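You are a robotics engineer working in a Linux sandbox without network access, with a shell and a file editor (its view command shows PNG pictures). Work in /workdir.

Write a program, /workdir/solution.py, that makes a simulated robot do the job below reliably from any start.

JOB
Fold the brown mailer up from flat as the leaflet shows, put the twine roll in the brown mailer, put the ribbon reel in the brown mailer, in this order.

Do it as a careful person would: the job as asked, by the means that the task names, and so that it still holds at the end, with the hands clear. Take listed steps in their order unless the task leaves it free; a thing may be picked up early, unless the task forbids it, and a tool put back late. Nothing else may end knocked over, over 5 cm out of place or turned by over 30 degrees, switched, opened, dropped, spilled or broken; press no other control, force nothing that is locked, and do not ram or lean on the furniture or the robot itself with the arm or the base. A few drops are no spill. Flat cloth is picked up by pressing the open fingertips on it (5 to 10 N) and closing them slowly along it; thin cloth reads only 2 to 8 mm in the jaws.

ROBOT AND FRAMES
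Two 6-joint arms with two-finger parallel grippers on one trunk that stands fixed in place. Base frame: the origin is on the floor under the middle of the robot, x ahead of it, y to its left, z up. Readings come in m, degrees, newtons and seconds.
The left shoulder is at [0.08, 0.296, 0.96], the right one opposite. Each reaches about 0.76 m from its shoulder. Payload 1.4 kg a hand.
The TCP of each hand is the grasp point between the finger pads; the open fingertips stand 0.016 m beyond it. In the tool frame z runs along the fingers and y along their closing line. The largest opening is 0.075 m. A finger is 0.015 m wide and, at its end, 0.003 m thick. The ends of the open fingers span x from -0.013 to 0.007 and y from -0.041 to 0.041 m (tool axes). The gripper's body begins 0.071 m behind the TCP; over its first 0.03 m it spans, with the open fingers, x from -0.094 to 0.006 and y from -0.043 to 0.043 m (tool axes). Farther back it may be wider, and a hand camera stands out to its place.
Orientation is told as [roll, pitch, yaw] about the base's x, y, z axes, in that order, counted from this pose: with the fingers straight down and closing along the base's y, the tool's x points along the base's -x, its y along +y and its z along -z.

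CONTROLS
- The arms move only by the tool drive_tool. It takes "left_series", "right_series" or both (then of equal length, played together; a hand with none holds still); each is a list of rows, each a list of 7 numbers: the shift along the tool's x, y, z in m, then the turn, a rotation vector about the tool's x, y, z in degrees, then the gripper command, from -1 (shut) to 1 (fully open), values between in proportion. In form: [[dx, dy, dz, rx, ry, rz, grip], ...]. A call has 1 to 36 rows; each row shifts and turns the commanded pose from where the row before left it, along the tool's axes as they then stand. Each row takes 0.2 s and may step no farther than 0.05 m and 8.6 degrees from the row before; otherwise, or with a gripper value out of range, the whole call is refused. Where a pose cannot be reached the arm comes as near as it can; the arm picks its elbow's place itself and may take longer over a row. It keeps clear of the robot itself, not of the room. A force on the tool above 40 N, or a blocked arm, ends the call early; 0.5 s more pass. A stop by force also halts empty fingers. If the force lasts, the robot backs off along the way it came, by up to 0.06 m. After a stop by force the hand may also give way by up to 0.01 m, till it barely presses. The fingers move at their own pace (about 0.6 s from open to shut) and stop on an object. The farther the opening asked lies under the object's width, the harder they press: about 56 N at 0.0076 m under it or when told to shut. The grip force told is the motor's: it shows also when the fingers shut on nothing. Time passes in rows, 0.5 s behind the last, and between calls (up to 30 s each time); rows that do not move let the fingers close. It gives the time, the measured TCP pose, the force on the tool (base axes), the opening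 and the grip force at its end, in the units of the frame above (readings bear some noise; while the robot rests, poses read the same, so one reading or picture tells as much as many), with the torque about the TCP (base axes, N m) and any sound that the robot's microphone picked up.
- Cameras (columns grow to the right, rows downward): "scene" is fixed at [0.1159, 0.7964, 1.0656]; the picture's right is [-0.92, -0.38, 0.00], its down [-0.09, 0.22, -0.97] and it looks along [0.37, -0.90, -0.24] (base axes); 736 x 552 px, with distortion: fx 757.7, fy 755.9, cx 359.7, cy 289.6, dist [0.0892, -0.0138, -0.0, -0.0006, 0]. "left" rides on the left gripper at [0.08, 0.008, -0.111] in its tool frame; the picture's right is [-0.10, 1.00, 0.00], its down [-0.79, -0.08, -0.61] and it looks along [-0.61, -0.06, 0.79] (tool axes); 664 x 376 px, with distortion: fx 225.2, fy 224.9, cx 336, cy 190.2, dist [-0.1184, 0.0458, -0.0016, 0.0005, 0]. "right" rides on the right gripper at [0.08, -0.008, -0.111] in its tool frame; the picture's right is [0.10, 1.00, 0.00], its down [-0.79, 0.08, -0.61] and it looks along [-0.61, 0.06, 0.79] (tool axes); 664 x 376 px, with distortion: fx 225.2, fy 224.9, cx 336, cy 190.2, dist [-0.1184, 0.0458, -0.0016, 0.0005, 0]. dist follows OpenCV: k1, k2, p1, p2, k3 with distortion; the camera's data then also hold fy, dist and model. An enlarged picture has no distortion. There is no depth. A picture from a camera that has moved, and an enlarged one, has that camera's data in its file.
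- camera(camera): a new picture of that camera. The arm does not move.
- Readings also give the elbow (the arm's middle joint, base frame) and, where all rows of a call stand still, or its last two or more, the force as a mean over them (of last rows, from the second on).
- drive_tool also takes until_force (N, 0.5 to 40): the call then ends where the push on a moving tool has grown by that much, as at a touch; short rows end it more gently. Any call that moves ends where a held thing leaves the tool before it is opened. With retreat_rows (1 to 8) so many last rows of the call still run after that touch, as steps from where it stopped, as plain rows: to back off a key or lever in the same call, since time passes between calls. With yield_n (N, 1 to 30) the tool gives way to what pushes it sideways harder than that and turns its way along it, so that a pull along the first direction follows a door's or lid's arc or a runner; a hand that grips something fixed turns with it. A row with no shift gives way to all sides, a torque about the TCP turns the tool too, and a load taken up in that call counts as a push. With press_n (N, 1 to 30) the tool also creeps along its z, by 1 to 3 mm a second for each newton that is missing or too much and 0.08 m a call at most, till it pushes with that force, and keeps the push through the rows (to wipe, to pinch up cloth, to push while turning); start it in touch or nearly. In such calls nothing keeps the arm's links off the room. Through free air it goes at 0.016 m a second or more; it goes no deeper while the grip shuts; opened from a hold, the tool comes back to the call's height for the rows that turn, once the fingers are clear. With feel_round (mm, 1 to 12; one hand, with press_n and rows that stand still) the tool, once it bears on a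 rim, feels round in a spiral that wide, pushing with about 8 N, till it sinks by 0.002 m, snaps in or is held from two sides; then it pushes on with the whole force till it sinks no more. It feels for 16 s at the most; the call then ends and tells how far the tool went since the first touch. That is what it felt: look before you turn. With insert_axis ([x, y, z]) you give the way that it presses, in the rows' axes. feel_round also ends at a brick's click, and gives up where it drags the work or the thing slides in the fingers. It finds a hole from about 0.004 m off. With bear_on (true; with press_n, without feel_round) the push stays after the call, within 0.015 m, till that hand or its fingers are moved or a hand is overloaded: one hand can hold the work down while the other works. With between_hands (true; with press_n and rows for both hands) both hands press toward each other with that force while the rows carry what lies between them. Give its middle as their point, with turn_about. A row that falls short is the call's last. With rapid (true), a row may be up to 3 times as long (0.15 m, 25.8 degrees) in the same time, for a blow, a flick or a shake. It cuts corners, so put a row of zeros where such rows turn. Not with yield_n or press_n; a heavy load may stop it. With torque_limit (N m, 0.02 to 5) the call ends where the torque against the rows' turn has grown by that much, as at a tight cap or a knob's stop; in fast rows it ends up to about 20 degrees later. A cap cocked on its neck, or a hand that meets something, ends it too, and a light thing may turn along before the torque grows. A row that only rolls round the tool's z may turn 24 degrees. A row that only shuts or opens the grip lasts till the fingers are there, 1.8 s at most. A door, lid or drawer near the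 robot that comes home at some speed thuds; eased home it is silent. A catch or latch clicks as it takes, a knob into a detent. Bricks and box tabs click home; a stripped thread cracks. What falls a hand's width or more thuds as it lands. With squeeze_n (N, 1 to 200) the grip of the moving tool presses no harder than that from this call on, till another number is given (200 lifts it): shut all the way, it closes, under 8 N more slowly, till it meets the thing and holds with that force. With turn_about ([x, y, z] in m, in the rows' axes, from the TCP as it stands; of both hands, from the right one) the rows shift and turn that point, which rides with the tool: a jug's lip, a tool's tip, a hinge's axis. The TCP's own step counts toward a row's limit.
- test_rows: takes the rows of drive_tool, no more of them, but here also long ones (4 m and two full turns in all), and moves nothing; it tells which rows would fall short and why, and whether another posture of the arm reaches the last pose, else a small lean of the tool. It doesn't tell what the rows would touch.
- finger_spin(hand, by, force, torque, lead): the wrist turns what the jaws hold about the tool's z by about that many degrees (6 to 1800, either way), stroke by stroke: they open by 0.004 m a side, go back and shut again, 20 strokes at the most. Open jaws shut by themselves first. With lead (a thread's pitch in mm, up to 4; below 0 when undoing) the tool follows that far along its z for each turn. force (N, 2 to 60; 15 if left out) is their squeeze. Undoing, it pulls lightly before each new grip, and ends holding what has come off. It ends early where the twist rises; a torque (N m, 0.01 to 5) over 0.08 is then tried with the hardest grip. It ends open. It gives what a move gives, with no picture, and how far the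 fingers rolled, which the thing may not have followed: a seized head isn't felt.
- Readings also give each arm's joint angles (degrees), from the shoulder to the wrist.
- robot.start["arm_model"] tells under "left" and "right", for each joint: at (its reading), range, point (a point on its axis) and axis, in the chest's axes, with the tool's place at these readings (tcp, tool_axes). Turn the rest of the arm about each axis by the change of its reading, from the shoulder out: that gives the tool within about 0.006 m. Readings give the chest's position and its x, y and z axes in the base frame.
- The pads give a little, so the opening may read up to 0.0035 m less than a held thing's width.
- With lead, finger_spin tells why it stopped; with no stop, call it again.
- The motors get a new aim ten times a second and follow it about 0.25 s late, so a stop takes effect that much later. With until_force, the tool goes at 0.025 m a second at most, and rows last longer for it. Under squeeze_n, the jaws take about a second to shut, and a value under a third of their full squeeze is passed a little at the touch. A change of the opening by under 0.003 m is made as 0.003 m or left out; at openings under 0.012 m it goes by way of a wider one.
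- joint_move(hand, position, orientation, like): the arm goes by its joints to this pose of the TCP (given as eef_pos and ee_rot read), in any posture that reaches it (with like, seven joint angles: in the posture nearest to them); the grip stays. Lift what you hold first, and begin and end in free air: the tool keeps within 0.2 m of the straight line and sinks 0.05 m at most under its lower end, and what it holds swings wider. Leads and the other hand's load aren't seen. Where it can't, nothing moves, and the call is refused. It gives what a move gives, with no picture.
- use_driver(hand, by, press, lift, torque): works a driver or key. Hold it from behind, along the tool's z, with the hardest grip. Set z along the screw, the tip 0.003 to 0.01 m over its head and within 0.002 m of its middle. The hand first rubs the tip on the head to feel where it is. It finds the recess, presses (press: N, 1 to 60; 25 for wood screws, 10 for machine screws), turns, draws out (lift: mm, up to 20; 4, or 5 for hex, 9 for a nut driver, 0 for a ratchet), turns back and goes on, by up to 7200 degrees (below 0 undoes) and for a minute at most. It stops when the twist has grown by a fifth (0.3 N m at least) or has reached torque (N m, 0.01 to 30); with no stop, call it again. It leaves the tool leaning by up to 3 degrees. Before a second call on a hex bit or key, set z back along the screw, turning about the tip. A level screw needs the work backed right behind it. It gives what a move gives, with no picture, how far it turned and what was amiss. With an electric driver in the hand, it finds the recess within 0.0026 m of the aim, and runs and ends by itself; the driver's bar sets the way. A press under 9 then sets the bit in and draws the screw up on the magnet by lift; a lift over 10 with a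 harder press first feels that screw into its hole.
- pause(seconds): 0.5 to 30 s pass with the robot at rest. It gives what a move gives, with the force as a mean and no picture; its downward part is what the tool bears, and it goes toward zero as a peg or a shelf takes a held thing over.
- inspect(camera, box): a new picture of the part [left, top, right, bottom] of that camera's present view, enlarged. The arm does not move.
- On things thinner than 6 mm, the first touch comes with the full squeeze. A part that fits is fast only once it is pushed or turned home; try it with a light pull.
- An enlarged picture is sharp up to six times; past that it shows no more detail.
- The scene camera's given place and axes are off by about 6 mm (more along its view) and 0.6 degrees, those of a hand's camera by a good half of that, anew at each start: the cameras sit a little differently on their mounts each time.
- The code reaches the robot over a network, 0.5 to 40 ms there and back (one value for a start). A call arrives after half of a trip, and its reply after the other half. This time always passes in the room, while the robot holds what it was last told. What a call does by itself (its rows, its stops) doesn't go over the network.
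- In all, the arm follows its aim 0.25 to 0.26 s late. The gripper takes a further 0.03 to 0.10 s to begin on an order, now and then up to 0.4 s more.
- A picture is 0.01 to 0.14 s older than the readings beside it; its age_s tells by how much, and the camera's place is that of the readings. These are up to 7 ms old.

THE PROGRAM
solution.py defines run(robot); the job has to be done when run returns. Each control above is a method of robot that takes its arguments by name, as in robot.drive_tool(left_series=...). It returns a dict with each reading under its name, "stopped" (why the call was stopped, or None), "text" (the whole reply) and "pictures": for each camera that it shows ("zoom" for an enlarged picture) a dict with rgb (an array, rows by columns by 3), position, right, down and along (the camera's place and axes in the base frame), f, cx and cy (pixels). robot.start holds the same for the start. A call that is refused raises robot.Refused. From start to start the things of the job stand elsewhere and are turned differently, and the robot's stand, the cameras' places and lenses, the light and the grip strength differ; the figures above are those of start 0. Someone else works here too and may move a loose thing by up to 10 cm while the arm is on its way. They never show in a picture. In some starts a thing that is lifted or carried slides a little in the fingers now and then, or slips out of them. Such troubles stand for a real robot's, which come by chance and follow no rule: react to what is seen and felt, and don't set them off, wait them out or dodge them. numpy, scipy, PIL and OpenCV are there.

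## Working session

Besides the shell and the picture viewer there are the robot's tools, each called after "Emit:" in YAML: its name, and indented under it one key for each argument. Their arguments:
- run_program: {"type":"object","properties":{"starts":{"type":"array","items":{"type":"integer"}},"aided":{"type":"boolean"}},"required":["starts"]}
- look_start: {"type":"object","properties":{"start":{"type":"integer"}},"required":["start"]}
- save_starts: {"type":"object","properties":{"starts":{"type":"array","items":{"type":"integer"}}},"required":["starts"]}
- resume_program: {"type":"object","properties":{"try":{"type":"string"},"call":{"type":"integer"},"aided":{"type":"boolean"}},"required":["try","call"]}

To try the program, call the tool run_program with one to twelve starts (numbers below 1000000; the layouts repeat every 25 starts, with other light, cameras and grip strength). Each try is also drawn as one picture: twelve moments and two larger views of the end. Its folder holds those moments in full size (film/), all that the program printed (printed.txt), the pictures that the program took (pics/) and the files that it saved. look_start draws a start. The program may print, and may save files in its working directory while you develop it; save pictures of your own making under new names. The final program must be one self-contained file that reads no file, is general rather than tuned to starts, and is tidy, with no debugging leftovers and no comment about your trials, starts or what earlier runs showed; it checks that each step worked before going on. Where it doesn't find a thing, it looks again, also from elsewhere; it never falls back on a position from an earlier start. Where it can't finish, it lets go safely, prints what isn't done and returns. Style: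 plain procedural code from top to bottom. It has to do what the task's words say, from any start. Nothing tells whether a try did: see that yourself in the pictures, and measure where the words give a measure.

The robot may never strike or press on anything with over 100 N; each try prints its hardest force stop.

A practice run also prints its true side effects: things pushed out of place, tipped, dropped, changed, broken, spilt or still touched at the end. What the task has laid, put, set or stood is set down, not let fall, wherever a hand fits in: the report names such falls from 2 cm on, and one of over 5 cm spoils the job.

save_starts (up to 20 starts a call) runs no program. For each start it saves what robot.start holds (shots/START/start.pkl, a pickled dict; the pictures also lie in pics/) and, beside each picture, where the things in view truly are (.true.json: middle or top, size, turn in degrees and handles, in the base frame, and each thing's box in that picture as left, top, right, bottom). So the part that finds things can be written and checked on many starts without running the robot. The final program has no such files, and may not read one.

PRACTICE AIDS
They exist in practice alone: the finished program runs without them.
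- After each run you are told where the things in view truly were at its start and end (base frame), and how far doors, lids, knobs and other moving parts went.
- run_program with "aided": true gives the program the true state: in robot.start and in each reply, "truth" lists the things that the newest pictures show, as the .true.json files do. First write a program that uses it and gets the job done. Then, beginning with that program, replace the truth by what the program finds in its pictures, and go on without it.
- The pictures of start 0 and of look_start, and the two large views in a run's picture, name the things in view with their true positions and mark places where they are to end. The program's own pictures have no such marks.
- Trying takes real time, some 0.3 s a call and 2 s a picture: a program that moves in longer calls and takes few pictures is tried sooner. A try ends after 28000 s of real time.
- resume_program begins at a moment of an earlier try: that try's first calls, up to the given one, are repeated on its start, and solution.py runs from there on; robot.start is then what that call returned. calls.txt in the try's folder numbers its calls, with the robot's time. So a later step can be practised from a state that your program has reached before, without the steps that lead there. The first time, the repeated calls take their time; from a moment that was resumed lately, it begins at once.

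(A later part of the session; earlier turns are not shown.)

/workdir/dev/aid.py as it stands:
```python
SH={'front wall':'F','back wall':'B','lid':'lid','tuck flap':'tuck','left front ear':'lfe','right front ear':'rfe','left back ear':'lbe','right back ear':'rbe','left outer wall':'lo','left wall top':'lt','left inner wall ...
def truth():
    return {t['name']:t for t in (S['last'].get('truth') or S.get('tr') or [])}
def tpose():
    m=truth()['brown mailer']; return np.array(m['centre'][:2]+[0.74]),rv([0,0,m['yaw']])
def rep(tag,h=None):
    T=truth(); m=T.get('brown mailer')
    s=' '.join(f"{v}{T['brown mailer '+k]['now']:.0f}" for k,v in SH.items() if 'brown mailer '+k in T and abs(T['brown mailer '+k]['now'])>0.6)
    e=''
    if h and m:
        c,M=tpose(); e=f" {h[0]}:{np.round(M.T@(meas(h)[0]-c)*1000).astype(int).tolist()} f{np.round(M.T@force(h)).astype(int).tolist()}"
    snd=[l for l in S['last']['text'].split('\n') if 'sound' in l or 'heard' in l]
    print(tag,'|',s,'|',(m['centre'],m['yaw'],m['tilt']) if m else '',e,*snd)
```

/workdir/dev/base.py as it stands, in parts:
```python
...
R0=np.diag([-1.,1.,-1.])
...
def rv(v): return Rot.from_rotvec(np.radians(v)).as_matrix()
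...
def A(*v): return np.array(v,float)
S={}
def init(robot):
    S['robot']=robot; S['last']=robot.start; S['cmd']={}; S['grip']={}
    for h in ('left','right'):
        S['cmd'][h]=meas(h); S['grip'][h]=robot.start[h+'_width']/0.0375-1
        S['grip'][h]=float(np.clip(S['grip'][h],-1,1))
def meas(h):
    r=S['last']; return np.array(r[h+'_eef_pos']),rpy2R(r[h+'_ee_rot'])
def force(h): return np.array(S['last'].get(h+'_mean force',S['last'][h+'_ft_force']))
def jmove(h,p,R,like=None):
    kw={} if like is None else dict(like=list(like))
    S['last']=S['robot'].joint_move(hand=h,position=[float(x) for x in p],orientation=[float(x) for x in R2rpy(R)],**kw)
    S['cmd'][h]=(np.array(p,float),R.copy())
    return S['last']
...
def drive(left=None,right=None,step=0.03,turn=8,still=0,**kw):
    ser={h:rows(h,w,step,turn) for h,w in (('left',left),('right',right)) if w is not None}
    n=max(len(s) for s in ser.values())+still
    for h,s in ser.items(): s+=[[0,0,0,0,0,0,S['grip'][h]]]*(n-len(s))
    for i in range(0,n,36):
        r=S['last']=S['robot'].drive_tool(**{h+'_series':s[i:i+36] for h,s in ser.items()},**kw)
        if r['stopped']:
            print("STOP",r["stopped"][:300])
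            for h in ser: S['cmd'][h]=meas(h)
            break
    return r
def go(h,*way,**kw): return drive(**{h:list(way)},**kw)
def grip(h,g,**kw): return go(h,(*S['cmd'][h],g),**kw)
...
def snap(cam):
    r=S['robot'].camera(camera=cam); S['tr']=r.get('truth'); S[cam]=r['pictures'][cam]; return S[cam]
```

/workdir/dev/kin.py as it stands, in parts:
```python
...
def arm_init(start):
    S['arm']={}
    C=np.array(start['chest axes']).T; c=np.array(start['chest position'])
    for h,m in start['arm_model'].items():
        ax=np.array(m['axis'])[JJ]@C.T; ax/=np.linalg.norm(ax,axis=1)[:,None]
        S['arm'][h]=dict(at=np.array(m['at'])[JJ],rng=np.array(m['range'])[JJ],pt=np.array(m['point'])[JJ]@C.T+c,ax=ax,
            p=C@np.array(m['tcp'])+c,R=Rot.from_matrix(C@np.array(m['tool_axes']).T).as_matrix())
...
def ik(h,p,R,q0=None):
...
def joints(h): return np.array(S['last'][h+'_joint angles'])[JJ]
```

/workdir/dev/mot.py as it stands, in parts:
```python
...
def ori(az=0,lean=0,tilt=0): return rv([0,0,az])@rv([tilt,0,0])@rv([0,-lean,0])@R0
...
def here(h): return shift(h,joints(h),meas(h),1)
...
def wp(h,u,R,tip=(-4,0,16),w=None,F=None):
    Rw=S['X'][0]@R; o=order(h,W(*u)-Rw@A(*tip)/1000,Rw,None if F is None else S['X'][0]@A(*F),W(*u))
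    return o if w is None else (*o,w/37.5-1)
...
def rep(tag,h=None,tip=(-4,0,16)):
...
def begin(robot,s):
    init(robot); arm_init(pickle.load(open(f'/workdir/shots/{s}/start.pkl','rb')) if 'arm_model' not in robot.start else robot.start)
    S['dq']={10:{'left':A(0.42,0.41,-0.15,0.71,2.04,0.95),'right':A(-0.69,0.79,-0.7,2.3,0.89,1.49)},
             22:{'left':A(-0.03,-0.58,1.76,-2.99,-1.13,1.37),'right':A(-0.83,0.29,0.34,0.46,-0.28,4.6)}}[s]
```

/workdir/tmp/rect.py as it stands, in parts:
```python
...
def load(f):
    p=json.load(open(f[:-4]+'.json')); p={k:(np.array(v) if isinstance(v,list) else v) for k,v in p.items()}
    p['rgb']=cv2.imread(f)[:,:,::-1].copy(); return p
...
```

Emit:
resume_program:
  try: "017_start22"
  call: 9
  aided: true

```text
start 22: the program ran to its end; ended at 39 s after 14 calls; force stops 0; side effects: box is still touched; picture: runs/020_start22/film.png
truly, at the start (base frame, m): brown mailer middle [0.383, -0.053, 0.741], turned -93.0 degrees; twine roll middle [0.455, 0.226, 0.759], turned -44.0 degrees; brown mailer inside top [0.387, -0.053, 0.743], turned -93.0 degrees; ribbon reel middle [0.495, -0.304, 0.75], turned -11.0 degrees; wooden tray middle [0.465, 0.495, 0.754], turned -90.0 degrees; brown mailer right inner wall middle [0.373, -0.227, 0.741], turned to -0.0 degrees (shut 90.0, open 0.0); brown mailer right wall top middle [0.375, -0.198, 0.741], turned to -0.0 degrees (shut 90.0, open 0.0); brown mailer left inner wall middle [0.392, 0.121, 0.741], turned to -0.0 degrees (shut 90.0, open 0.0); brown mailer right outer wall middle [0.376, -0.168, 0.741], turned to -0.0 degrees (shut 90.0, open 0.0); brown mailer right front ear middle [0.3, -0.156, 0.741], turned to -0.0 degrees (shut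 90.0, open 0.0)
truly, at the end (base frame, m): brown mailer middle [0.384, -0.067, 0.741], turned -50.0 degrees; twine roll middle [0.455, 0.226, 0.759], turned -44.0 degrees; brown mailer inside top [0.387, -0.064, 0.743], turned -50.0 degrees; brown mailer front wall middle [0.324, -0.116, 0.744], turned to 4.5 degrees (shut 90.0, open 0.0); brown mailer right outer wall middle [0.458, -0.155, 0.742], turned to 0.2 degrees (shut 90.0, open 0.0); brown mailer right front ear middle [0.394, -0.198, 0.743], turned to 0.1 degrees (shut 90.0, open 0.0); brown mailer left back ear middle [0.375, 0.065, 0.742], turned to 0.1 degrees (shut 90.0, open 0.0); brown mailer left outer wall middle [0.311, 0.022, 0.742], turned to 0.1 degrees (shut 90.0, open 0.0); brown mailer back wall middle [0.445, -0.017, 0.742], turned to -0.0 degrees (shut 90.0, open 0.0); brown mailer right wall top middle [0.477, -0.178, 0.742], turned to 0.0 degrees (shut 90.0, open 0.0); brown mailer left wall top middle [0.292, 0.045, 0.742], turned to -0.0 degrees (shut 90.0, open 0.0); brown mailer right back ear middle [0.512, -0.101, 0.742], turned to 0.1 degrees (shut 90.0, open 0.0); brown mailer left inner wall middle [0.274, 0.067, 0.742], turned to -0.0 degrees (shut 90.0, open 0.0); brown mailer left front ear middle [0.257, -0.033, 0.744], turned to 0.1 degrees (shut 90.0, open 0.0); brown mailer left lid wing middle [0.443, 0.106, 0.742], turned to 0.1 degrees (shut 90.0, open 0.0); brown mailer right inner wall middle [0.495, -0.201, 0.742], turned to 0.0 degrees (shut 90.0, open 0.0)
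truly, parts that move: brown mailer right inner wall turns from 90 (shut) to 0 (open) degrees: -0 at the start, -0 to -0 on the way, 0 at the end; brown mailer right wall top turns from 90 (shut) to 0 (open) degrees: -0 at the start, -0 to 0.1 on the way, 0 at the end; brown mailer left inner wall turns from 90 (shut) to 0 (open) degrees: -0 at the start, -0 to -0 on the way, -0 at the end; brown mailer right outer wall turns from 90 (shut) to 0 (open) degrees: -0 at the start, -0 to 0.3 on the way, 0.2 at the end; brown mailer right front ear turns from 90 (shut) to 0 (open) degrees: -0 at the start, -0 to 0.1 on the way, 0.1 at the end; brown mailer left outer wall turns from 90 (shut) to 0 (open) degrees: 0 at the start, 0 to 0.1 on the way, 0.1 at the end; brown mailer left wall top turns from 90 (shut) to 0 (open) degrees: -0 at the start, -0 to -0 on the way, -0 at the end; brown mailer right back ear turns from 90 (shut) to 0 (open) degrees: 0.1 at the start, 0.1 to 0.1 on the way, 0.1 at the end
above |  |   r:[31,-56,11] f[0,1,1]
2.4860762989668492
touch |  |   r:[30,-61,0] f[0,-3,3]
1.292845945268093 [0.05, -0.13, 0.01]
press |  |   r:[30,-64,-3] f[0,-2,23]
1.000435948172736 [0.49, -0.59, 0.04]
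squeeze 69.2 |  |   r:[29,-63,-3] f[0,-1,22]
0.9978662543402318 [0.46, -0.45, 0.03]
th3 t-1.0 -2.3 w69.0/69.1 | F4 |   r:[28,-42,-2] f[1,-1,22]
th8 t-4.8 -6.0 w68.8/68.9 | F9 |   r:[29,-41,-2] f[1,-2,22]
th15 t-10.2 -10.9 w68.1/68.5 | F16 |   r:[29,-40,-2] f[1,-2,23]
th25 t-17.8 -16.9 w47.3/67.5 | F4 | M[0,-3,0] y0 t0  r:[30,-32,-5] f[0,-7,22]
th35 t-25.6 -23.0 w12.9/66.2 | F4 | M[2,-11,0] y0 t0  r:[32,-24,-11] f[-1,-5,23]
  !! reach right [28. 68. 54. 90. 97. 80.] -2
th45 t-33.5 -30.6 w0.0/64.5 | F4 | M[1,-16,0] y0 t0  r:[31,-26,-18] f[0,-5,18]
```

```bash
cd /workdir; cat > dev/e11.py <<'E'
def tilt_of(h):
    R=S['X'][0].T@here(h)[1]; return np.degrees(np.arcsin(R[2,1]))
def wid(h): return S['last'][h+'_width']*1000
def crack(h,u,top,N=25,sq=18):
    RR=ori(0,0,3.5); tip=(-4,15,16); v0=-108+37.5+15
    go(h,wp(h,(u,v0,30),RR,tip,75),wp(h,(u,v0,10),RR,tip,75),still=1)
    go(h,wp(h,(u,v0,2.1),RR,tip,F=(0,0,-3)),step=.004)
    go(h,wp(h,(u,v0,2.1),RR,tip,F=(0,0,-N)),step=.012,still=1); rep(f'press {tilt_of(h):.1f}',h,tip)
    grip(h,-1,squeeze_n=sq,still=1); w=wid(h); rep(f"squeeze {w:.1f} {S['last'][h+'_grip_force']}",h,tip)
    a=A(-104+w,3); way=[]
    for th in np.arange(5,top+1,5):
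        b=A(-51.5-52.5*np.cos(np.radians(th)),1.5+52.5*np.sin(np.radians(th))); d=a-b
        t=np.degrees(np.arctan2(d[1],d[0])); tp=(-4,np.linalg.norm(d)/2+1.5,16)
        way.append(wp(h,(u,a[0]+1.5,3),ori(0,0,t),tp,F=(0,0,-N)))
    go(h,*way,step=.05); rep(f"th{th} t{t:.1f} {tilt_of(h):.1f} w{wid(h):.1f}/{np.linalg.norm(d):.1f}",h,tp)
    snap(h)
    go(h,wp(h,(u,a[0]+1.5,3),ori(0,0,t),tp,75),step=.03,still=1); rep('open')
    go(h,wp(h,(u,v0,90),RR,tip,75),still=1); rep('up')
def run(robot):
    begin(robot,22); snap('right'); S['X']=(rv([0,0,-50]),A(.396,-.056,.74))
    jmove('right',A(.3,-.35,.95),R0)
    h='left'
    jmove(h,*wp(h,(-30,-55,90),ori())); snap(h)
    crack(h,-30,35)
E
cat dev/base.py dev/kin.py dev/aid.py dev/mot.py dev/e11.py > solution.py
```

```text
(no output)
```

Emit:
resume_program:
  try: "017_start22"
  call: 9
  aided: true

```text
start 22: the program ran to its end; ended at 36 s after 12 calls; force stops 0; side effects: none; picture: runs/021_start22/film.png
truly, at the start (base frame, m): brown mailer middle [0.383, -0.053, 0.741], turned -93.0 degrees; twine roll middle [0.455, 0.226, 0.759], turned -44.0 degrees; brown mailer inside top [0.387, -0.053, 0.743], turned -93.0 degrees; ribbon reel middle [0.495, -0.304, 0.75], turned -11.0 degrees; wooden tray middle [0.465, 0.495, 0.754], turned -90.0 degrees; brown mailer right inner wall middle [0.373, -0.227, 0.741], turned to -0.0 degrees (shut 90.0, open 0.0); brown mailer right wall top middle [0.375, -0.198, 0.741], turned to -0.0 degrees (shut 90.0, open 0.0); brown mailer left inner wall middle [0.392, 0.121, 0.741], turned to -0.0 degrees (shut 90.0, open 0.0); brown mailer right outer wall middle [0.376, -0.168, 0.741], turned to -0.0 degrees (shut 90.0, open 0.0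); brown mailer right front ear middle [0.3, -0.156, 0.741], turned to -0.0 degrees (shut 90.0, open 0.0)
truly, at the end (base frame, m): brown mailer middle [0.396, -0.056, 0.742], turned -50.0 degrees; twine roll middle [0.455, 0.226, 0.759], turned -44.0 degrees; brown mailer inside top [0.399, -0.053, 0.743], turned -50.0 degrees; ribbon reel middle [0.495, -0.304, 0.75], turned -11.0 degrees; brown mailer front wall middle [0.337, -0.105, 0.747], turned to 11.2 degrees (shut 90.0, open 0.0); brown mailer left front ear middle [0.269, -0.022, 0.746], turned to 0.3 degrees (shut 90.0, open 0.0); brown mailer left outer wall middle [0.323, 0.033, 0.742], turned to 0.4 degrees (shut 90.0, open 0.0); brown mailer left wall top middle [0.304, 0.056, 0.742], turned to -0.0 degrees (shut 90.0, open 0.0); brown mailer right front ear middle [0.406, -0.187, 0.746], turned to 0.1 degrees (shut 90.0, open 0.0); brown mailer left inner wall middle [0.285, 0.078, 0.742], turned to -0.0 degrees (shut 90.0, open 0.0); brown mailer back wall middle [0.456, -0.006, 0.742], turned to -0.0 degrees (shut 90.0, open 0.0); brown mailer left back ear middle [0.387, 0.076, 0.742], turned to 0.1 degrees (shut 90.0, open 0.0); brown mailer right outer wall middle [0.47, -0.144, 0.742], turned to 0.1 degrees (shut 90.0, open 0.0); brown mailer right wall top middle [0.489, -0.167, 0.742], turned to 0.0 degrees (shut 90.0, open 0.0); brown mailer right back ear middle [0.524, -0.089, 0.742], turned to 0.1 degrees (shut 90.0, open 0.0); brown mailer right inner wall middle [0.508, -0.189, 0.742], turned to 0.0 degrees (shut 90.0, open 0.0)
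truly, parts that move: brown mailer right inner wall turns from 90 (shut) to 0 (open) degrees: -0 at the start, -0 to -0 on the way, 0 at the end; brown mailer right wall top turns from 90 (shut) to 0 (open) degrees: -0 at the start, -0 to 0.1 on the way, 0 at the end; brown mailer left inner wall turns from 90 (shut) to 0 (open) degrees: -0 at the start, -0 to -0 on the way, -0 at the end; brown mailer right outer wall turns from 90 (shut) to 0 (open) degrees: -0 at the start, -0 to 0.1 on the way, 0.1 at the end; brown mailer right front ear turns from 90 (shut) to 0 (open) degrees: -0 at the start, -0 to 0.1 on the way, 0.1 at the end; brown mailer left outer wall turns from 90 (shut) to 0 (open) degrees: 0 at the start, 0 to 0.5 on the way, 0.4 at the end; brown mailer left wall top turns from 90 (shut) to 0 (open) degrees: -0 at the start, -0 to -0 on the way, -0 at the end; brown mailer right back ear turns from 90 (shut) to 0 (open) degrees: 0.1 at the start, 0.1 to 0.1 on the way, 0.1 at the end
press 1.7 |  |   l:[-33,-58,0] f[-3,2,24]
squeeze 61.1 14.5 |  |   l:[-33,-62,0] f[-2,0,24]
th35 t-29.0 -27.6 w55.3/59.0 | F34 |   l:[-32,-44,-2] f[-6,-4,24]
open | F11 |  
up | F11 |
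```

```bash
cd /workdir
cat > dev/e12.py <<'E'
def tilt_of(h):
    R=S['X'][0].T@here(h)[1]; return np.degrees(np.arcsin(R[2,1]))
def wid(h): return S['last'][h+'_width']*1000
def onwall(th,r): return (-51.5-r*np.cos(np.radians(th)),1.5+r*np.sin(np.radians(th)))
def run(robot):
    begin(robot,22); snap('left'); S['X']=(rv([0,0,-50]),A(.396,-.056,.74))
    jmove('left',A(.3,.35,.95),R0)
    h='right'; u=28; w=30; R=ori(0,0,58); low=(-4,-w/2,16); mid=(-4,0,16)
    jmove(h,*wp(h,(u,-125,70),R,low)); snap(h)
    go(h,wp(h,(u,-120,20),R,low,w),wp(h,(u,-115,4),R,low,w),still=1); rep('down',h,low)
    go(h,wp(h,(u,-90,3.5),R,low,w),step=.006,still=1); rep('in',h,low)
    r=33
    go(h,wp(h,(u,*onwall(32,r)),R,mid,0),step=.004,still=2,squeeze_n=200); rep(f'pinch {wid(h):.1f}',h,mid)
    def to(*ths,**kw): go(h,*[wp(h,(u,*onwall(t,r)),ori(0,0,90-t),mid,0,F=(0,0,-2)) for t in ths],still=1,**kw); rep(f"to {ths[-1]} {90-tilt_of(h):.1f} {np.round(S['X'][0].T@S['last'][h+'_torque'],2)}",h,mid)
    to(40,50,60); to(70,80,90)
    X0=S['X']; way=[]
    for s in np.linspace(0,1,11)[1:]:
        S['X']=(rv([0,0,-50+50*s]),X0[1]+s*A(0,-.06,0)); way.append(wp(h,(u,*onwall(90,r)),ori(),mid,0))
    go(h,*way,still=1); rep('turned',h,mid)
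    def free(t):
        go(h,wp(h,(u,*onwall(t,r)),ori(0,0,90-t),mid,50),still=2); rep(f'   free')
    for top in (90,110,130,150):
        to(*range(90,top+1,10)); to(*range(top,int(top*.68-12),-10)); free(top*.68-12)
        go(h,wp(h,(u,*onwall(top*.68-12,r)),ori(0,0,90-(top*.68-12)),mid,0),still=2)
    snap(h)
E
cat dev/base.py dev/kin.py dev/aid.py dev/mot.py dev/e12.py > solution.py; tail -2 runs/021_start22/calls.txt
```

```text
20 33.8 s drive_tool
21 35.6 s drive_tool
```

Emit:
resume_program:
  try: "021_start22"
  call: 21
  aided: true

```text
start 22: the program ran to its end; ended at 80 s after 27 calls; force stops 0; side effects: none; picture: runs/022_start22/film.png
truly, at the start (base frame, m): brown mailer middle [0.383, -0.053, 0.741], turned -93.0 degrees; twine roll middle [0.455, 0.226, 0.759], turned -44.0 degrees; brown mailer inside top [0.387, -0.053, 0.743], turned -93.0 degrees; ribbon reel middle [0.495, -0.304, 0.75], turned -11.0 degrees; wooden tray middle [0.465, 0.495, 0.754], turned -90.0 degrees; brown mailer right inner wall middle [0.373, -0.227, 0.741], turned to -0.0 degrees (shut 90.0, open 0.0); brown mailer right wall top middle [0.375, -0.198, 0.741], turned to -0.0 degrees (shut 90.0, open 0.0); brown mailer left inner wall middle [0.392, 0.121, 0.741], turned to -0.0 degrees (shut 90.0, open 0.0); brown mailer right outer wall middle [0.376, -0.168, 0.741], turned to -0.0 degrees (shut 90.0, open 0.0); brown mailer right front ear middle [0.3, -0.156, 0.741], turned to -0.0 degrees (shut 90.0, open 0.0)
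truly, at the end (base frame, m): brown mailer middle [0.396, -0.056, 0.742], turned -50.0 degrees; twine roll middle [0.455, 0.226, 0.759], turned -44.0 degrees; brown mailer inside top [0.399, -0.053, 0.743], turned -50.0 degrees; ribbon reel middle [0.495, -0.304, 0.75], turned -11.0 degrees; brown mailer right front ear middle [0.406, -0.187, 0.746], turned to 0.1 degrees (shut 90.0, open 0.0); brown mailer right outer wall middle [0.47, -0.144, 0.742], turned to 0.1 degrees (shut 90.0, open 0.0); brown mailer right wall top middle [0.489, -0.167, 0.742], turned to 0.0 degrees (shut 90.0, open 0.0); brown mailer right inner wall middle [0.508, -0.189, 0.742], turned to 0.0 degrees (shut 90.0, open 0.0); brown mailer front wall middle [0.337, -0.105, 0.747], turned to 11.2 degrees (shut 90.0, open 0.0); brown mailer right back ear middle [0.524, -0.089, 0.742], turned to 0.1 degrees (shut 90.0, open 0.0); brown mailer back wall middle [0.456, -0.006, 0.742], turned to -0.0 degrees (shut 90.0, open 0.0); brown mailer left front ear middle [0.269, -0.022, 0.746], turned to 0.3 degrees (shut 90.0, open 0.0); brown mailer right lid wing middle [0.577, -0.03, 0.742], turned to 0.0 degrees (shut 90.0, open 0.0); brown mailer left outer wall middle [0.323, 0.033, 0.742], turned to 0.4 degrees (shut 90.0, open 0.0); brown mailer lid middle [0.515, 0.043, 0.742], turned to -0.0 degrees (shut 90.0, open 0.0); brown mailer left back ear middle [0.387, 0.076, 0.742], turned to 0.1 degrees (shut 90.0, open 0.0)
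truly, parts that move: brown mailer right inner wall turns from 90 (shut) to 0 (open) degrees: -0 at the start, -0 to -0 on the way, 0 at the end; brown mailer right wall top turns from 90 (shut) to 0 (open) degrees: -0 at the start, -0 to 0.1 on the way, 0 at the end; brown mailer left inner wall turns from 90 (shut) to 0 (open) degrees: -0 at the start, -0 to -0 on the way, -0 at the end; brown mailer right outer wall turns from 90 (shut) to 0 (open) degrees: -0 at the start, -0 to 0.1 on the way, 0.1 at the end; brown mailer right front ear turns from 90 (shut) to 0 (open) degrees: -0 at the start, -0 to 0.1 on the way, 0.1 at the end; brown mailer left outer wall turns from 90 (shut) to 0 (open) degrees: 0 at the start, 0 to 0.5 on the way, 0.4 at the end; brown mailer left wall top turns from 90 (shut) to 0 (open) degrees: -0 at the start, -0 to -0 on the way, -0 at the end; brown mailer right back ear turns from 90 (shut) to 0 (open) degrees: 0.1 at the start, 0.1 to 0.1 on the way, 0.1 at the end
  !! reach right [  8.  51. 167. -91.  63.  71.] -3
down | F11 |   r:[30,-124,63] f[1,-1,2] right hand out of reach, approached as far as the arm can: row 1 (row 1: the arm would meet the robot's body; short by 0.018 m and 0.0 degrees)
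in | F11 |   r:[27,-100,64] f[1,-1,1]
pinch 0.0 | F11 |   r:[26,-91,77] f[1,-1,-3]
to 60 61.7 [0.02 0.02 0.05] | F11 |   r:[27,-87,84] f[0,-1,0]
to 90 90.4 [0.12 0.08 0.02] | F11 |   r:[28,-64,91] f[-1,-9,0]
turned | F11 | M[0,60,1] y-50 t0  r:[19,-57,95] f[-3,-1,-1]
to 90 90.2 [-0.01 -0.1  -0.04] | F11 | M[0,60,1] y-50 t0  r:[18,-56,92] f[-8,-3,0]
to 50 51.6 [-0.02 -0.01 -0.04] | F11 | M[0,60,1] y-50 t0  r:[19,-82,81] f[-2,0,0]
   free | F11 | M[0,60,1] y-50 t0 
to 110 109.1 [ 0.07 -0.04  0.06] | F11 | M[0,60,1] y-50 t0  r:[21,-44,88] f[-2,-2,0]
to 70 71.2 [-0.04  0.03 -0.03] | F11 | M[0,60,1] y-50 t0  r:[17,-71,86] f[1,1,0]
   free | F11 | M[0,60,1] y-50 t0 
to 130 127.2 [ 0.03 -0.04  0.02] | F11 | M[0,60,1] y-50 t0  r:[22,-33,80] f[-5,-5,0]
to 80 79.5 [-0.06 -0.05 -0.11] | F11 | M[0,60,1] y-50 t0  r:[17,-67,86] f[-4,0,0]
   free | F11 | M[0,60,1] y-50 t0 
  !! reach right [ 36.  96.   6. 112. 128.  48.] -99
  !! reach right [ 38. 105.  -5. 124. 133.  56.] -99
to 150 128.0 [ 0.02 -0.02 -0.01] | F11 | M[0,60,1] y-50 t0  r:[20,-34,79] f[-4,-2,0] right hand out of reach, approached as far as the arm can: row 11 (row 11: joint 4 at its end (1 is at the shoulder); short by 0.005 m and 4.0 degrees)
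  !! reach right [ 38. 105.  -5. 124. 133.  56.] -99
  !! reach right [ 36.  96.   6. 112. 128.  48.] -99
to 100 79.4 [-0.03  0.03 -0.03] | F11 | M[0,60,1] y-50 t0  r:[20,-65,86] f[2,2,1]
   free | F11 | M[0,60,1] y-50 t0
```

```bash
cd /workdir; cat > dev/e13.py <<'E'
def run(robot):
    init(robot); arm_init(robot.start); S['dq']={h:np.zeros(6) for h in ('left','right')}
    rng=np.random.default_rng(1); data=[]
    cur={}
    for k in range(5):
        for h,s in (('left',1),('right',-1)):
            while True:
                p=A(rng.uniform(.33,.52),s*rng.uniform(.1,.3),rng.uniform(.85,.9)); o=A(rng.uniform(-30,30),rng.uniform(0,30),-s*rng.uniform(0,50))
                if ik(h,p,ori(*o))[1]>12: break
            cur[h]=(p,o)
        drive(**{h:[(cur[h][0],ori(*cur[h][1]))] for h in cur},step=.04)
        for i in range(10):
            prev={h:ik(h,*S['cmd'][h],joints(h))[0] for h in cur}
            tg={h:(cur[h][0]+rng.uniform(-.025,.025,3),ori(*(cur[h][1]+rng.uniform(-5,5,3)))) for h in cur}
            r=drive(**{h:[tg[h]] for h in cur},step=.01,still=i%2*3)
            for h in cur:
                q=joints(h); data.append((h,prev[h],ik(h,*S['cmd'][h],q)[0],ik(h,*meas(h),q)[0],q,force(h),np.array(r[h+'_torque']),i%2,'short' in r['text']))
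    pickle.dump((data,S['arm']),open('fr.pkl','wb'))
    print(r['text'])
E
cat dev/base.py dev/kin.py dev/aid.py dev/mot.py dev/e13.py > solution.py
```

```text
(no output)
```

Emit:
run_program:
  starts: [22,17]
  aided: true

```text
start 22: the program ran to its end; ended at 95 s after 55 calls; force stops 0; side effects: none; picture: runs/023_start22/film.png
truly, at the start (base frame, m): brown mailer middle [0.383, -0.053, 0.741], turned -93.0 degrees; twine roll middle [0.455, 0.226, 0.759], turned -44.0 degrees; brown mailer inside top [0.387, -0.053, 0.743], turned -93.0 degrees; ribbon reel middle [0.495, -0.304, 0.75], turned -11.0 degrees; wooden tray middle [0.465, 0.495, 0.754], turned -90.0 degrees; brown mailer right inner wall middle [0.373, -0.227, 0.741], turned to -0.0 degrees (shut 90.0, open 0.0); brown mailer right wall top middle [0.375, -0.198, 0.741], turned to -0.0 degrees (shut 90.0, open 0.0); brown mailer left inner wall middle [0.392, 0.121, 0.741], turned to -0.0 degrees (shut 90.0, open 0.0); brown mailer right outer wall middle [0.376, -0.168, 0.741], turned to -0.0 degrees (shut 90.0, open 0.0); brown mailer right front ear middle [0.3, -0.156, 0.741], turned to -0.0 degrees (shut 90.0, open 0.0)
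truly, at the end (base frame, m): brown mailer middle [0.383, -0.053, 0.741], turned -93.0 degrees; twine roll middle [0.455, 0.226, 0.759], turned -44.0 degrees; brown mailer inside top [0.387, -0.053, 0.743], turned -93.0 degrees; ribbon reel middle [0.495, -0.304, 0.75], turned -11.0 degrees; brown mailer left inner wall middle [0.392, 0.121, 0.741], turned to -0.0 degrees (shut 90.0, open 0.0); brown mailer right lid wing middle [0.532, -0.157, 0.741], turned to 0.0 degrees (shut 90.0, open 0.0); brown mailer left wall top middle [0.391, 0.092, 0.741], turned to -0.0 degrees (shut 90.0, open 0.0); brown mailer right back ear middle [0.453, -0.164, 0.741], turned to 0.0 degrees (shut 90.0, open 0.0); brown mailer right inner wall middle [0.373, -0.227, 0.741], turned to -0.0 degrees (shut 90.0, open 0.0); brown mailer left outer wall middle [0.389, 0.062, 0.741], turned to -0.0 degrees (shut 90.0, open 0.0); brown mailer right wall top middle [0.375, -0.198, 0.741], turned to -0.0 degrees (shut 90.0, open 0.0); brown mailer right outer wall middle [0.376, -0.168, 0.741], turned to -0.0 degrees (shut 90.0, open 0.0); brown mailer left back ear middle [0.465, 0.05, 0.741], turned to 0.0 degrees (shut 90.0, open 0.0); brown mailer left front ear middle [0.312, 0.058, 0.741], turned to -0.0 degrees (shut 90.0, open 0.0); brown mailer lid middle [0.537, -0.061, 0.741], turned to -0.0 degrees (shut 90.0, open 0.0); brown mailer back wall middle [0.461, -0.057, 0.741], turned to -0.0 degrees (shut 90.0, open 0.0)
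truly, parts that move: brown mailer right inner wall turns from 90 (shut) to 0 (open) degrees: -0 at the start, -0 to -0 on the way, -0 at the end; brown mailer right wall top turns from 90 (shut) to 0 (open) degrees: -0 at the start, -0 to -0 on the way, -0 at the end; brown mailer left inner wall turns from 90 (shut) to 0 (open) degrees: -0 at the start, -0 to -0 on the way, -0 at the end; brown mailer right outer wall turns from 90 (shut) to 0 (open) degrees: -0 at the start, -0 to -0 on the way, -0 at the end; brown mailer right front ear turns from 90 (shut) to 0 (open) degrees: -0 at the start, -0 to -0 on the way, -0 at the end; brown mailer right back ear turns from 90 (shut) to 0 (open) degrees: 0 at the start, 0 to 0 on the way, 0 at the end; brown mailer right lid wing turns from 90 (shut) to 0 (open) degrees: 0 at the start, 0 to 0 on the way, 0 at the end; brown mailer back wall turns from 90 (shut) to 0 (open) degrees: -0 at the start, -0 to -0 on the way, -0 at the end
time_s: 94.9
left_eef_pos: [0.4038, 0.2522, 0.8527]
left_ee_rot: [-10.1, -23.1, 13.8]
left_ft_force: [1.0, -0.3, 0.1]
left_mean force: [2.55, -0.6, -0.21]
left_torque: [0.03, 0.04, 0.03]
left_width: 0.075
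left_grip_force: 0.1
left_joint angles: [4.6, 10.6, 0.0, 124.7, 19.7, 87.5, 16.9]
left_elbow: [0.1279, 0.2948, 1.2201]
right_eef_pos: [0.5145, -0.2626, 0.9041]
right_ee_rot: [34.0, -20.5, -6.1]
right_ft_force: [3.4, -1.0, 0.4]
right_mean force: [2.7, -0.42, -0.03]
right_torque: [-0.05, 0.01, 0.01]
right_width: 0.075
right_grip_force: 0.0
right_joint angles: [-7.1, 34.8, 0.0, 82.4, 43.0, 55.7, -1.1]
right_elbow: [0.2289, -0.321, 1.1771]
left joints allow a turn about the tool's z of: [140.0, -100.0]
right joints allow a turn about the tool's z of: [120.0, -120.0]
chest position: [0.0001, 0.0001, 0.9601]
chest axes: [[1.0, 0.0, 0.0], [0.0, 1.0, 0.0], [0.0, 0.0, 1.0]]

start 17: the program ran to its end; ended at 94 s after 55 calls; force stops 0; side effects: none; picture: runs/023_start17/film.png
truly, at the start (base frame, m): brown mailer middle [0.495, 0.081, 0.741], turned -3.0 degrees; twine roll middle [0.437, 0.431, 0.759], turned -49.0 degrees; brown mailer inside top [0.495, 0.085, 0.743], turned -3.0 degrees; ribbon reel middle [0.555, -0.203, 0.75], turned 149.0 degrees; brown mailer left inner wall middle [0.322, 0.091, 0.741], turned to -0.0 degrees (shut 90.0, open 0.0); brown mailer left wall top middle [0.351, 0.089, 0.741], turned to -0.0 degrees (shut 90.0, open 0.0); brown mailer left back ear middle [0.393, 0.164, 0.741], turned to 0.0 degrees (shut 90.0, open 0.0); brown mailer left outer wall middle [0.38, 0.088, 0.741], turned to -0.0 degrees (shut 90.0, open 0.0); brown mailer left lid wing middle [0.408, 0.241, 0.741], turned to 0.0 degrees (shut 90.0, open 0.0); brown mailer left front ear middle [0.384, 0.011, 0.741], turned to -0.0 degrees (shut 90.0, open 0.0); brown mailer back wall middle [0.5, 0.159, 0.741], turned to -0.0 degrees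 (shut 90.0, open 0.0); brown mailer lid middle [0.504, 0.235, 0.741], turned to -0.0 degrees (shut 90.0, open 0.0); brown mailer front wall middle [0.491, 0.003, 0.741], turned to 0.0 degrees (shut 90.0, open 0.0); brown mailer tuck flap middle [0.508, 0.308, 0.741], turned to -0.0 degrees (shut 90.0, open 0.0); brown mailer right lid wing middle [0.6, 0.23, 0.741], turned to 0.0 degrees (shut 90.0, open 0.0); brown mailer right back ear middle [0.607, 0.151, 0.741], turned to 0.0 degrees (shut 90.0, open 0.0)
truly, at the end (base frame, m): brown mailer middle [0.495, 0.081, 0.741], turned -3.0 degrees; twine roll middle [0.437, 0.431, 0.759], turned -49.0 degrees; brown mailer inside top [0.495, 0.085, 0.743], turned -3.0 degrees; ribbon reel middle [0.555, -0.203, 0.75], turned 149.0 degrees; brown mailer left lid wing middle [0.408, 0.241, 0.741], turned to 0.0 degrees (shut 90.0, open 0.0); brown mailer left back ear middle [0.393, 0.164, 0.741], turned to 0.0 degrees (shut 90.0, open 0.0); brown mailer lid middle [0.504, 0.235, 0.741], turned to -0.0 degrees (shut 90.0, open 0.0); brown mailer tuck flap middle [0.508, 0.308, 0.741], turned to -0.0 degrees (shut 90.0, open 0.0); brown mailer back wall middle [0.5, 0.159, 0.741], turned to -0.0 degrees (shut 90.0, open 0.0); brown mailer left outer wall middle [0.38, 0.088, 0.741], turned to -0.0 degrees (shut 90.0, open 0.0); brown mailer left wall top middle [0.351, 0.089, 0.741], turned to -0.0 degrees (shut 90.0, open 0.0); brown mailer left inner wall middle [0.322, 0.091, 0.741], turned to -0.0 degrees (shut 90.0, open 0.0); brown mailer right lid wing middle [0.6, 0.23, 0.741], turned to 0.0 degrees (shut 90.0, open 0.0); brown mailer right back ear middle [0.607, 0.151, 0.741], turned to 0.0 degrees (shut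 90.0, open 0.0); brown mailer left front ear middle [0.384, 0.011, 0.741], turned to -0.0 degrees (shut 90.0, open 0.0); brown mailer front wall middle [0.491, 0.003, 0.741], turned to 0.0 degrees (shut 90.0, open 0.0)
truly, parts that move: brown mailer left inner wall turns from 90 (shut) to 0 (open) degrees: -0 at the start, -0 to -0 on the way, -0 at the end; brown mailer left wall top turns from 90 (shut) to 0 (open) degrees: -0 at the start, -0 to -0 on the way, -0 at the end; brown mailer left back ear turns from 90 (shut) to 0 (open) degrees: 0 at the start, 0 to 0 on the way, 0 at the end; brown mailer left outer wall turns from 90 (shut) to 0 (open) degrees: -0 at the start, -0 to -0 on the way, -0 at the end; brown mailer left lid wing turns from 90 (shut) to 0 (open) degrees: 0 at the start, 0 to 0 on the way, 0 at the end; brown mailer left front ear turns from 90 (shut) to 0 (open) degrees: -0 at the start, -0 to -0 on the way, -0 at the end; brown mailer back wall turns from 90 (shut) to 0 (open) degrees: -0 at the start, -0 to -0 on the way, -0 at the end; brown mailer lid turns from 90 (shut) to 0 (open) degrees: -0 at the start, -0 to -0 on the way, -0 at the end
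time_s: 93.6
left_eef_pos: [0.4037, 0.251, 0.8514]
left_ee_rot: [-10.1, -23.2, 13.7]
left_ft_force: [1.9, -0.3, -0.6]
left_mean force: [3.43, -0.36, -0.05]
left_torque: [0.0, 0.08, -0.06]
left_width: 0.075
left_grip_force: 0.0
left_joint angles: [4.8, 10.6, 0.0, 124.9, 19.3, 87.5, 17.0]
left_elbow: [0.1291, 0.2941, 1.2189]
right_eef_pos: [0.5148, -0.2641, 0.9036]
right_ee_rot: [33.6, -20.4, -6.0]
right_ft_force: [2.3, 0.0, 0.9]
right_mean force: [2.85, -0.51, 0.41]
right_torque: [-0.02, 0.02, -0.01]
right_width: 0.075
right_grip_force: 0.0
right_joint angles: [-7.2, 35.0, 0.0, 82.1, 43.3, 56.0, -1.2]
right_elbow: [0.23, -0.3211, 1.1759]
left joints allow a turn about the tool's z of: [140.0, -100.0]
right joints allow a turn about the tool's z of: [120.0, -120.0]
chest position: [-0.0, -0.0, 0.9602]
chest axes: [[1.0, 0.0, 0.0], [0.0, 1.0, 0.0], [0.0, 0.0, 1.0]]
```

```bash
cd /workdir; cat > tmp/t6.py <<'E'
exec(''.join(open(f'/workdir/dev/{n}.py').read() for n in ('base','kin')))
np.set_printoptions(precision=2,suppress=True,linewidth=150)
for run in ('023_start22','023_start17'):
    data,S['arm']=pickle.load(open(f'/workdir/runs/{run}/fr.pkl','rb'))
    for h in ('left','right'):
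        D=[d for d in data if d[0]==h and not d[8]]
        dq=np.array([d[2]-d[1] for d in D]); e=np.array([d[3]-d[2] for d in D]); st=np.array([d[7] for d in D])
        print(run,h,len(D),'q-ik',np.mean([d[4]-d[3] for d in D],0),np.std([d[4]-d[3] for d in D],0))
        for j in range(6):
            m=np.abs(dq[:,j])>1.5
            Xm=np.c_[np.ones(m.sum()),np.sign(dq[m,j]),np.sign(dq[m,j])*st[m]]
            c=np.linalg.lstsq(Xm,e[m,j],rcond=None)[0]
            print('  J',j+1,m.sum(),c,'res',np.std(e[m,j]-Xm@c).round(2),'all',np.std(e[:,j]).round(2))
E
python3 tmp/t6.py
```

```text
023_start22 left 50 q-ik [-0.01 -0.01 -0.03  0.02  0.01 -0.01] [0.04 0.04 0.06 0.06 0.04 0.04]
  J 1 38 [ 0.01 -0.16  0.  ] res 0.09 all 0.17
  J 2 40 [-0.05 -0.41  0.02] res 0.14 all 0.4
  J 3 44 [ 0.11 -0.23 -0.01] res 0.27 all 0.34
  J 4 44 [ 0.01 -0.41 -0.01] res 0.28 all 0.47
  J 5 38 [ 0.04 -0.32 -0.04] res 0.17 all 0.35
  J 6 40 [ 0.04 -0.22 -0.06] res 0.14 all 0.28
023_start22 right 50 q-ik [ 0.01  0.   -0.05  0.03  0.01 -0.  ] [0.04 0.05 0.07 0.06 0.04 0.04]
  J 1 34 [ 0.07 -0.17  0.06] res 0.08 all 0.16
  J 2 40 [ 0.11 -0.45  0.02] res 0.18 all 0.45
  J 3 45 [-0.06 -0.29  0.04] res 0.28 all 0.37
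  J 4 41 [ 0.14 -0.32  0.05] res 0.23 all 0.35
  J 5 39 [-0.1  -0.29  0.03] res 0.15 all 0.29
  J 6 35 [ 0.06 -0.2   0.05] res 0.13 all 0.2
023_start17 left 50 q-ik [ 0.   -0.02 -0.02  0.03  0.01  0.01] [0.03 0.04 0.06 0.07 0.04 0.05]
  J 1 38 [-0.03 -0.16 -0.06] res 0.13 all 0.2
  J 2 40 [-0.04 -0.35 -0.02] res 0.21 all 0.4
  J 3 44 [ 0.17 -0.15 -0.04] res 0.37 all 0.39
  J 4 44 [ 0.01 -0.28 -0.02] res 0.34 all 0.43
  J 5 38 [-0.01 -0.24 -0.01] res 0.15 all 0.26
  J 6 40 [-0.04 -0.26  0.1 ] res 0.18 all 0.25
023_start17 right 50 q-ik [ 0.   -0.02 -0.05  0.07  0.01 -0.  ] [0.03 0.05 0.06 0.05 0.05 0.05]
  J 1 34 [ 0.03 -0.14 -0.04] res 0.1 all 0.17
  J 2 40 [ 0.13 -0.39 -0.08] res 0.25 all 0.46
  J 3 45 [-0.09 -0.24  0.01] res 0.36 all 0.41
  J 4 41 [ 0.09 -0.34 -0.  ] res 0.24 all 0.41
  J 5 39 [-0.01 -0.29 -0.03] res 0.13 all 0.3
  J 6 35 [ 0.03 -0.21 -0.01] res 0.16 all 0.24
```

```bash
cd /workdir; python3 - <<'E'
s=open('dev/base.py').read()
s=s.replace("""            break
    return r""","""            break
        if 'short by' in r['text']:
            print('SHORT',[l for l in r['text'].split('\\n') if 'short by' in l][0][:200]); raise SystemExit
    return r""")
open('dev/base.py','w').write(s)
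E
cat > dev/e12.py <<'E'
def tilt_of(h):
    R=S['X'][0].T@here(h)[1]; return np.degrees(np.arcsin(R[2,1]))
def wid(h): return S['last'][h+'_width']*1000
def onwall(th,r): return (-51.5-r*np.cos(np.radians(th)),1.5+r*np.sin(np.radians(th)))
def stroke(h,u,va,N=22,sq=14,top=29):
    tp=lambda w:(-4,w/2+1.5,16)
    go(h,wp(h,(u,va,50),ori(),tp(75),75),wp(h,(u,va,10),ori(),tp(75),75),still=1)
    go(h,wp(h,(u,va,3),ori(),tp(75),F=(0,0,-3)),step=.004)
    go(h,wp(h,(u,va,3),ori(),tp(75),F=(0,0,-N)),step=.012); rep(f'press {tilt_of(h):.1f}',h,tp(75))
    grip(h,-1,squeeze_n=sq,still=1); w=wid(h); rep(f"  squeeze {w:.1f}",h,tp(w))
    if w<25: return True
    go(h,*[wp(h,(u,va,3),ori(0,0,-t),tp(w-t*.45),F=(0,0,-N)) for t in np.linspace(0,top,7)[1:]],step=.05); w=wid(h); rep(f"  top {tilt_of(h):.1f} w{w:.1f}",h,tp(w))
    go(h,wp(h,(u,va,3),ori(0,0,-top),tp(w),F=(0,0,-5)),wp(h,(u,va,10),ori(0,0,-top/2),tp(75),75),step=.03,still=1); rep('  open')
def run(robot):
    begin(robot,22); snap('left'); S['X']=(rv([0,0,-50]),A(.396,-.056,.74))
    h='left'; u=-30; mid=(-4,0,16); r=30
    for va in (-30,-27,-22,-15):
        if stroke(h,u,va): break
    go(h,wp(h,(u,-62,25),ori(),mid,75),still=1); rep('pre')
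    go(h,wp(h,(u,*onwall(90,r)),ori(),mid,0),step=.004,still=2,squeeze_n=200); rep(f'pinch {wid(h):.1f}',h,mid)
    def to(*ths,**kw): go(h,*[wp(h,(u,*onwall(t,r)),ori(0,0,90-t),mid,0,F=(0,0,-2)) for t in ths],still=1,**kw); rep(f"to {ths[-1]} {90-tilt_of(h):.1f} {np.round(S['X'][0].T@S['last'][h+'_torque'],2)}",h,mid)
    X0=S['X']; way=[]
    for s in np.linspace(0,1,11)[1:]:
        S['X']=(rv([0,0,-50+55*s]),X0[1]+s*A(0.02,-.01,0)); way.append(wp(h,(u,*onwall(90,r)),ori(),mid,0))
    go(h,*way,still=1); rep('turned',h,mid); snap(h)
    def free(t):
        go(h,wp(h,(u,*onwall(t,r)),ori(0,0,90-t),mid,55),still=2); rep(f'   free')
        go(h,wp(h,(u,*onwall(t,r)),ori(0,0,90-t),mid,0),still=2)
    to(80,75); free(75)
    to(90,100,110,120); to(110,100,90); free(90)
    to(100,110,120,130,140,150); to(140,130,120,110,100); free(100)
    to(90,80); free(80)
    to(70,65); free(65)
    to(80,90,100,110); to(100); free(100)
    snap(h)
E
cat dev/base.py dev/kin.py dev/aid.py dev/mot.py dev/e12.py > solution.py
```

```text
(no output)
```

Emit:
resume_program:
  try: "021_start22"
  call: 21
  aided: true

```text
start 22: the program ran to its end; ended at 91 s after 26 calls; force stops 1, the hardest at 40 N; side effects: box front is still touched; picture: runs/024_start22/film.png
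truly, at the start (base frame, m): brown mailer middle [0.383, -0.053, 0.741], turned -93.0 degrees; twine roll middle [0.455, 0.226, 0.759], turned -44.0 degrees; brown mailer inside top [0.387, -0.053, 0.743], turned -93.0 degrees; ribbon reel middle [0.495, -0.304, 0.75], turned -11.0 degrees; wooden tray middle [0.465, 0.495, 0.754], turned -90.0 degrees; brown mailer right inner wall middle [0.373, -0.227, 0.741], turned to -0.0 degrees (shut 90.0, open 0.0); brown mailer right wall top middle [0.375, -0.198, 0.741], turned to -0.0 degrees (shut 90.0, open 0.0); brown mailer left inner wall middle [0.392, 0.121, 0.741], turned to -0.0 degrees (shut 90.0, open 0.0); brown mailer right outer wall middle [0.376, -0.168, 0.741], turned to -0.0 degrees (shut 90.0, open 0.0); brown mailer right front ear middle [0.3, -0.156, 0.741], turned to -0.0 degrees (shut 90.0, open 0.0)
truly, at the end (base frame, m): brown mailer middle [0.409, -0.07, 0.753], turned -18.0 degrees; twine roll middle [0.455, 0.226, 0.759], turned -44.0 degrees; brown mailer inside top [0.41, -0.066, 0.754], turned -18.0 degrees; ribbon reel middle [0.495, -0.304, 0.75], turned -11.0 degrees; brown mailer front wall middle [0.392, -0.118, 0.785], turned to 85.4 degrees (shut 90.0, open 0.0); brown mailer left front ear middle [0.29, -0.084, 0.781], turned to 0.3 degrees (shut 90.0, open 0.0); brown mailer left outer wall middle [0.3, -0.034, 0.75], turned to 0.4 degrees (shut 90.0, open 0.0); brown mailer left wall top middle [0.272, -0.024, 0.75], turned to -0.1 degrees (shut 90.0, open 0.0); brown mailer back wall middle [0.434, 0.003, 0.746], turned to 3.2 degrees (shut 90.0, open 0.0); brown mailer right front ear middle [0.494, -0.152, 0.787], turned to 0.1 degrees (shut 90.0, open 0.0); brown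 mailer left inner wall middle [0.244, -0.015, 0.749], turned to -0.0 degrees (shut 90.0, open 0.0); brown mailer left back ear middle [0.332, 0.036, 0.744], turned to 0.8 degrees (shut 90.0, open 0.0); brown mailer right outer wall middle [0.518, -0.107, 0.757], turned to 0.2 degrees (shut 90.0, open 0.0); brown mailer right wall top middle [0.546, -0.116, 0.758], turned to -0.2 degrees (shut 90.0, open 0.0); brown mailer right back ear middle [0.535, -0.032, 0.749], turned to 0.0 degrees (shut 90.0, open 0.0); brown mailer lid middle [0.458, 0.076, 0.744], turned to 2.6 degrees (shut 90.0, open 0.0)
truly, parts that move: brown mailer right inner wall turns from 90 (shut) to 0 (open) degrees: -0 at the start, -0 to -0 on the way, -0 at the end; brown mailer right wall top turns from 90 (shut) to 0 (open) degrees: -0 at the start, -0.2 to -0 on the way, -0.2 at the end; brown mailer left inner wall turns from 90 (shut) to 0 (open) degrees: -0 at the start, -0 to -0 on the way, -0 at the end; brown mailer right outer wall turns from 90 (shut) to 0 (open) degrees: -0 at the start, -0 to 0.4 on the way, 0.2 at the end; brown mailer right front ear turns from 90 (shut) to 0 (open) degrees: -0 at the start, -0 to 0.1 on the way, 0.1 at the end; brown mailer front wall turns from 90 (shut) to 0 (open) degrees: 11.2 at the start, 11.1 to 113.4 on the way, 85.4 at the end; brown mailer left front ear turns from 90 (shut) to 0 (open) degrees: 0.3 at the start, 0.3 to 0.3 on the way, 0.3 at the end; brown mailer left outer wall turns from 90 (shut) to 0 (open) degrees: 0.4 at the start, 0.4 to 1.1 on the way, 0.4 at the end
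press -0.1 | F11 |   l:[-34,-34,0] f[-9,0,22]
  squeeze 69.7 | F11 |   l:[-34,-34,0] f[3,0,21]
  top -29.9 w49.2 | F39 | M[1,7,0] y-1 t0  l:[-33,-42,0] f[9,0,20]
  open | F21 | M[0,13,1] y-1 t0 
press -0.4 | F21 | M[0,13,0] y-1 t0  l:[-33,-29,0] f[3,0,22]
STOP stopped in row 1 (left hand): the force on the tool passed its limit at 40 N (the readings are from after the stop); the commanded pose is now the measured one
  squeeze 57.5 | F22 | M[-1,15,0] y-1 t0  l:[-36,-28,6] f[-2,1,22]
  top -29.7 w46.3 | F55 | M[-1,15,0] y-1 t0  l:[-35,-34,-1] f[-9,-3,24]
  open | F24 | M[-1,15,1] y-1 t0 
press -1.9 | F24 | M[-1,15,0] y-1 t0  l:[-30,-31,0] f[-3,1,22]
  squeeze 27.8 | F63 | M[-1,13,0] y-1 t0  l:[-30,-35,0] f[-1,2,22]
  top -29.3 w9.8 | F113 | M[-1,13,0] y-1 t0  l:[-28,-30,-1] f[1,1,21]
  open | F61 | M[-2,15,1] y0 t0 
press -1.8 | F61 | M[-2,15,0] y0 t0  l:[-29,-24,0] f[-6,1,21]
  squeeze 14.5 | F89 | M[-2,11,0] y0 t0  l:[-28,-32,0] f[0,3,22]
pre | F61 | M[-2,10,1] y0 t0 
pinch 2.1 | F89 | M[-1,-4,1] y1 t1  l:[-28,-56,22] f[4,-1,-2]
  !! reach left [50. 83. 13. 84. 90. 33.] -99
  !! reach left [50. 87.  5. 88. 90. 39.] -99
  !! reach left [49. 86.  7. 86. 90. 44.] -99
  !! reach left [49. 87.  5. 87. 90. 49.] -99
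  !! reach left [48. 88.  3. 88. 90. 54.] -99
SHORT left hand out of reach, approached as far as the arm can: row 6 (row 6: joint 4 at its end (1 is at the shoulder); short by 0.004 m and 2.0 degrees)
```

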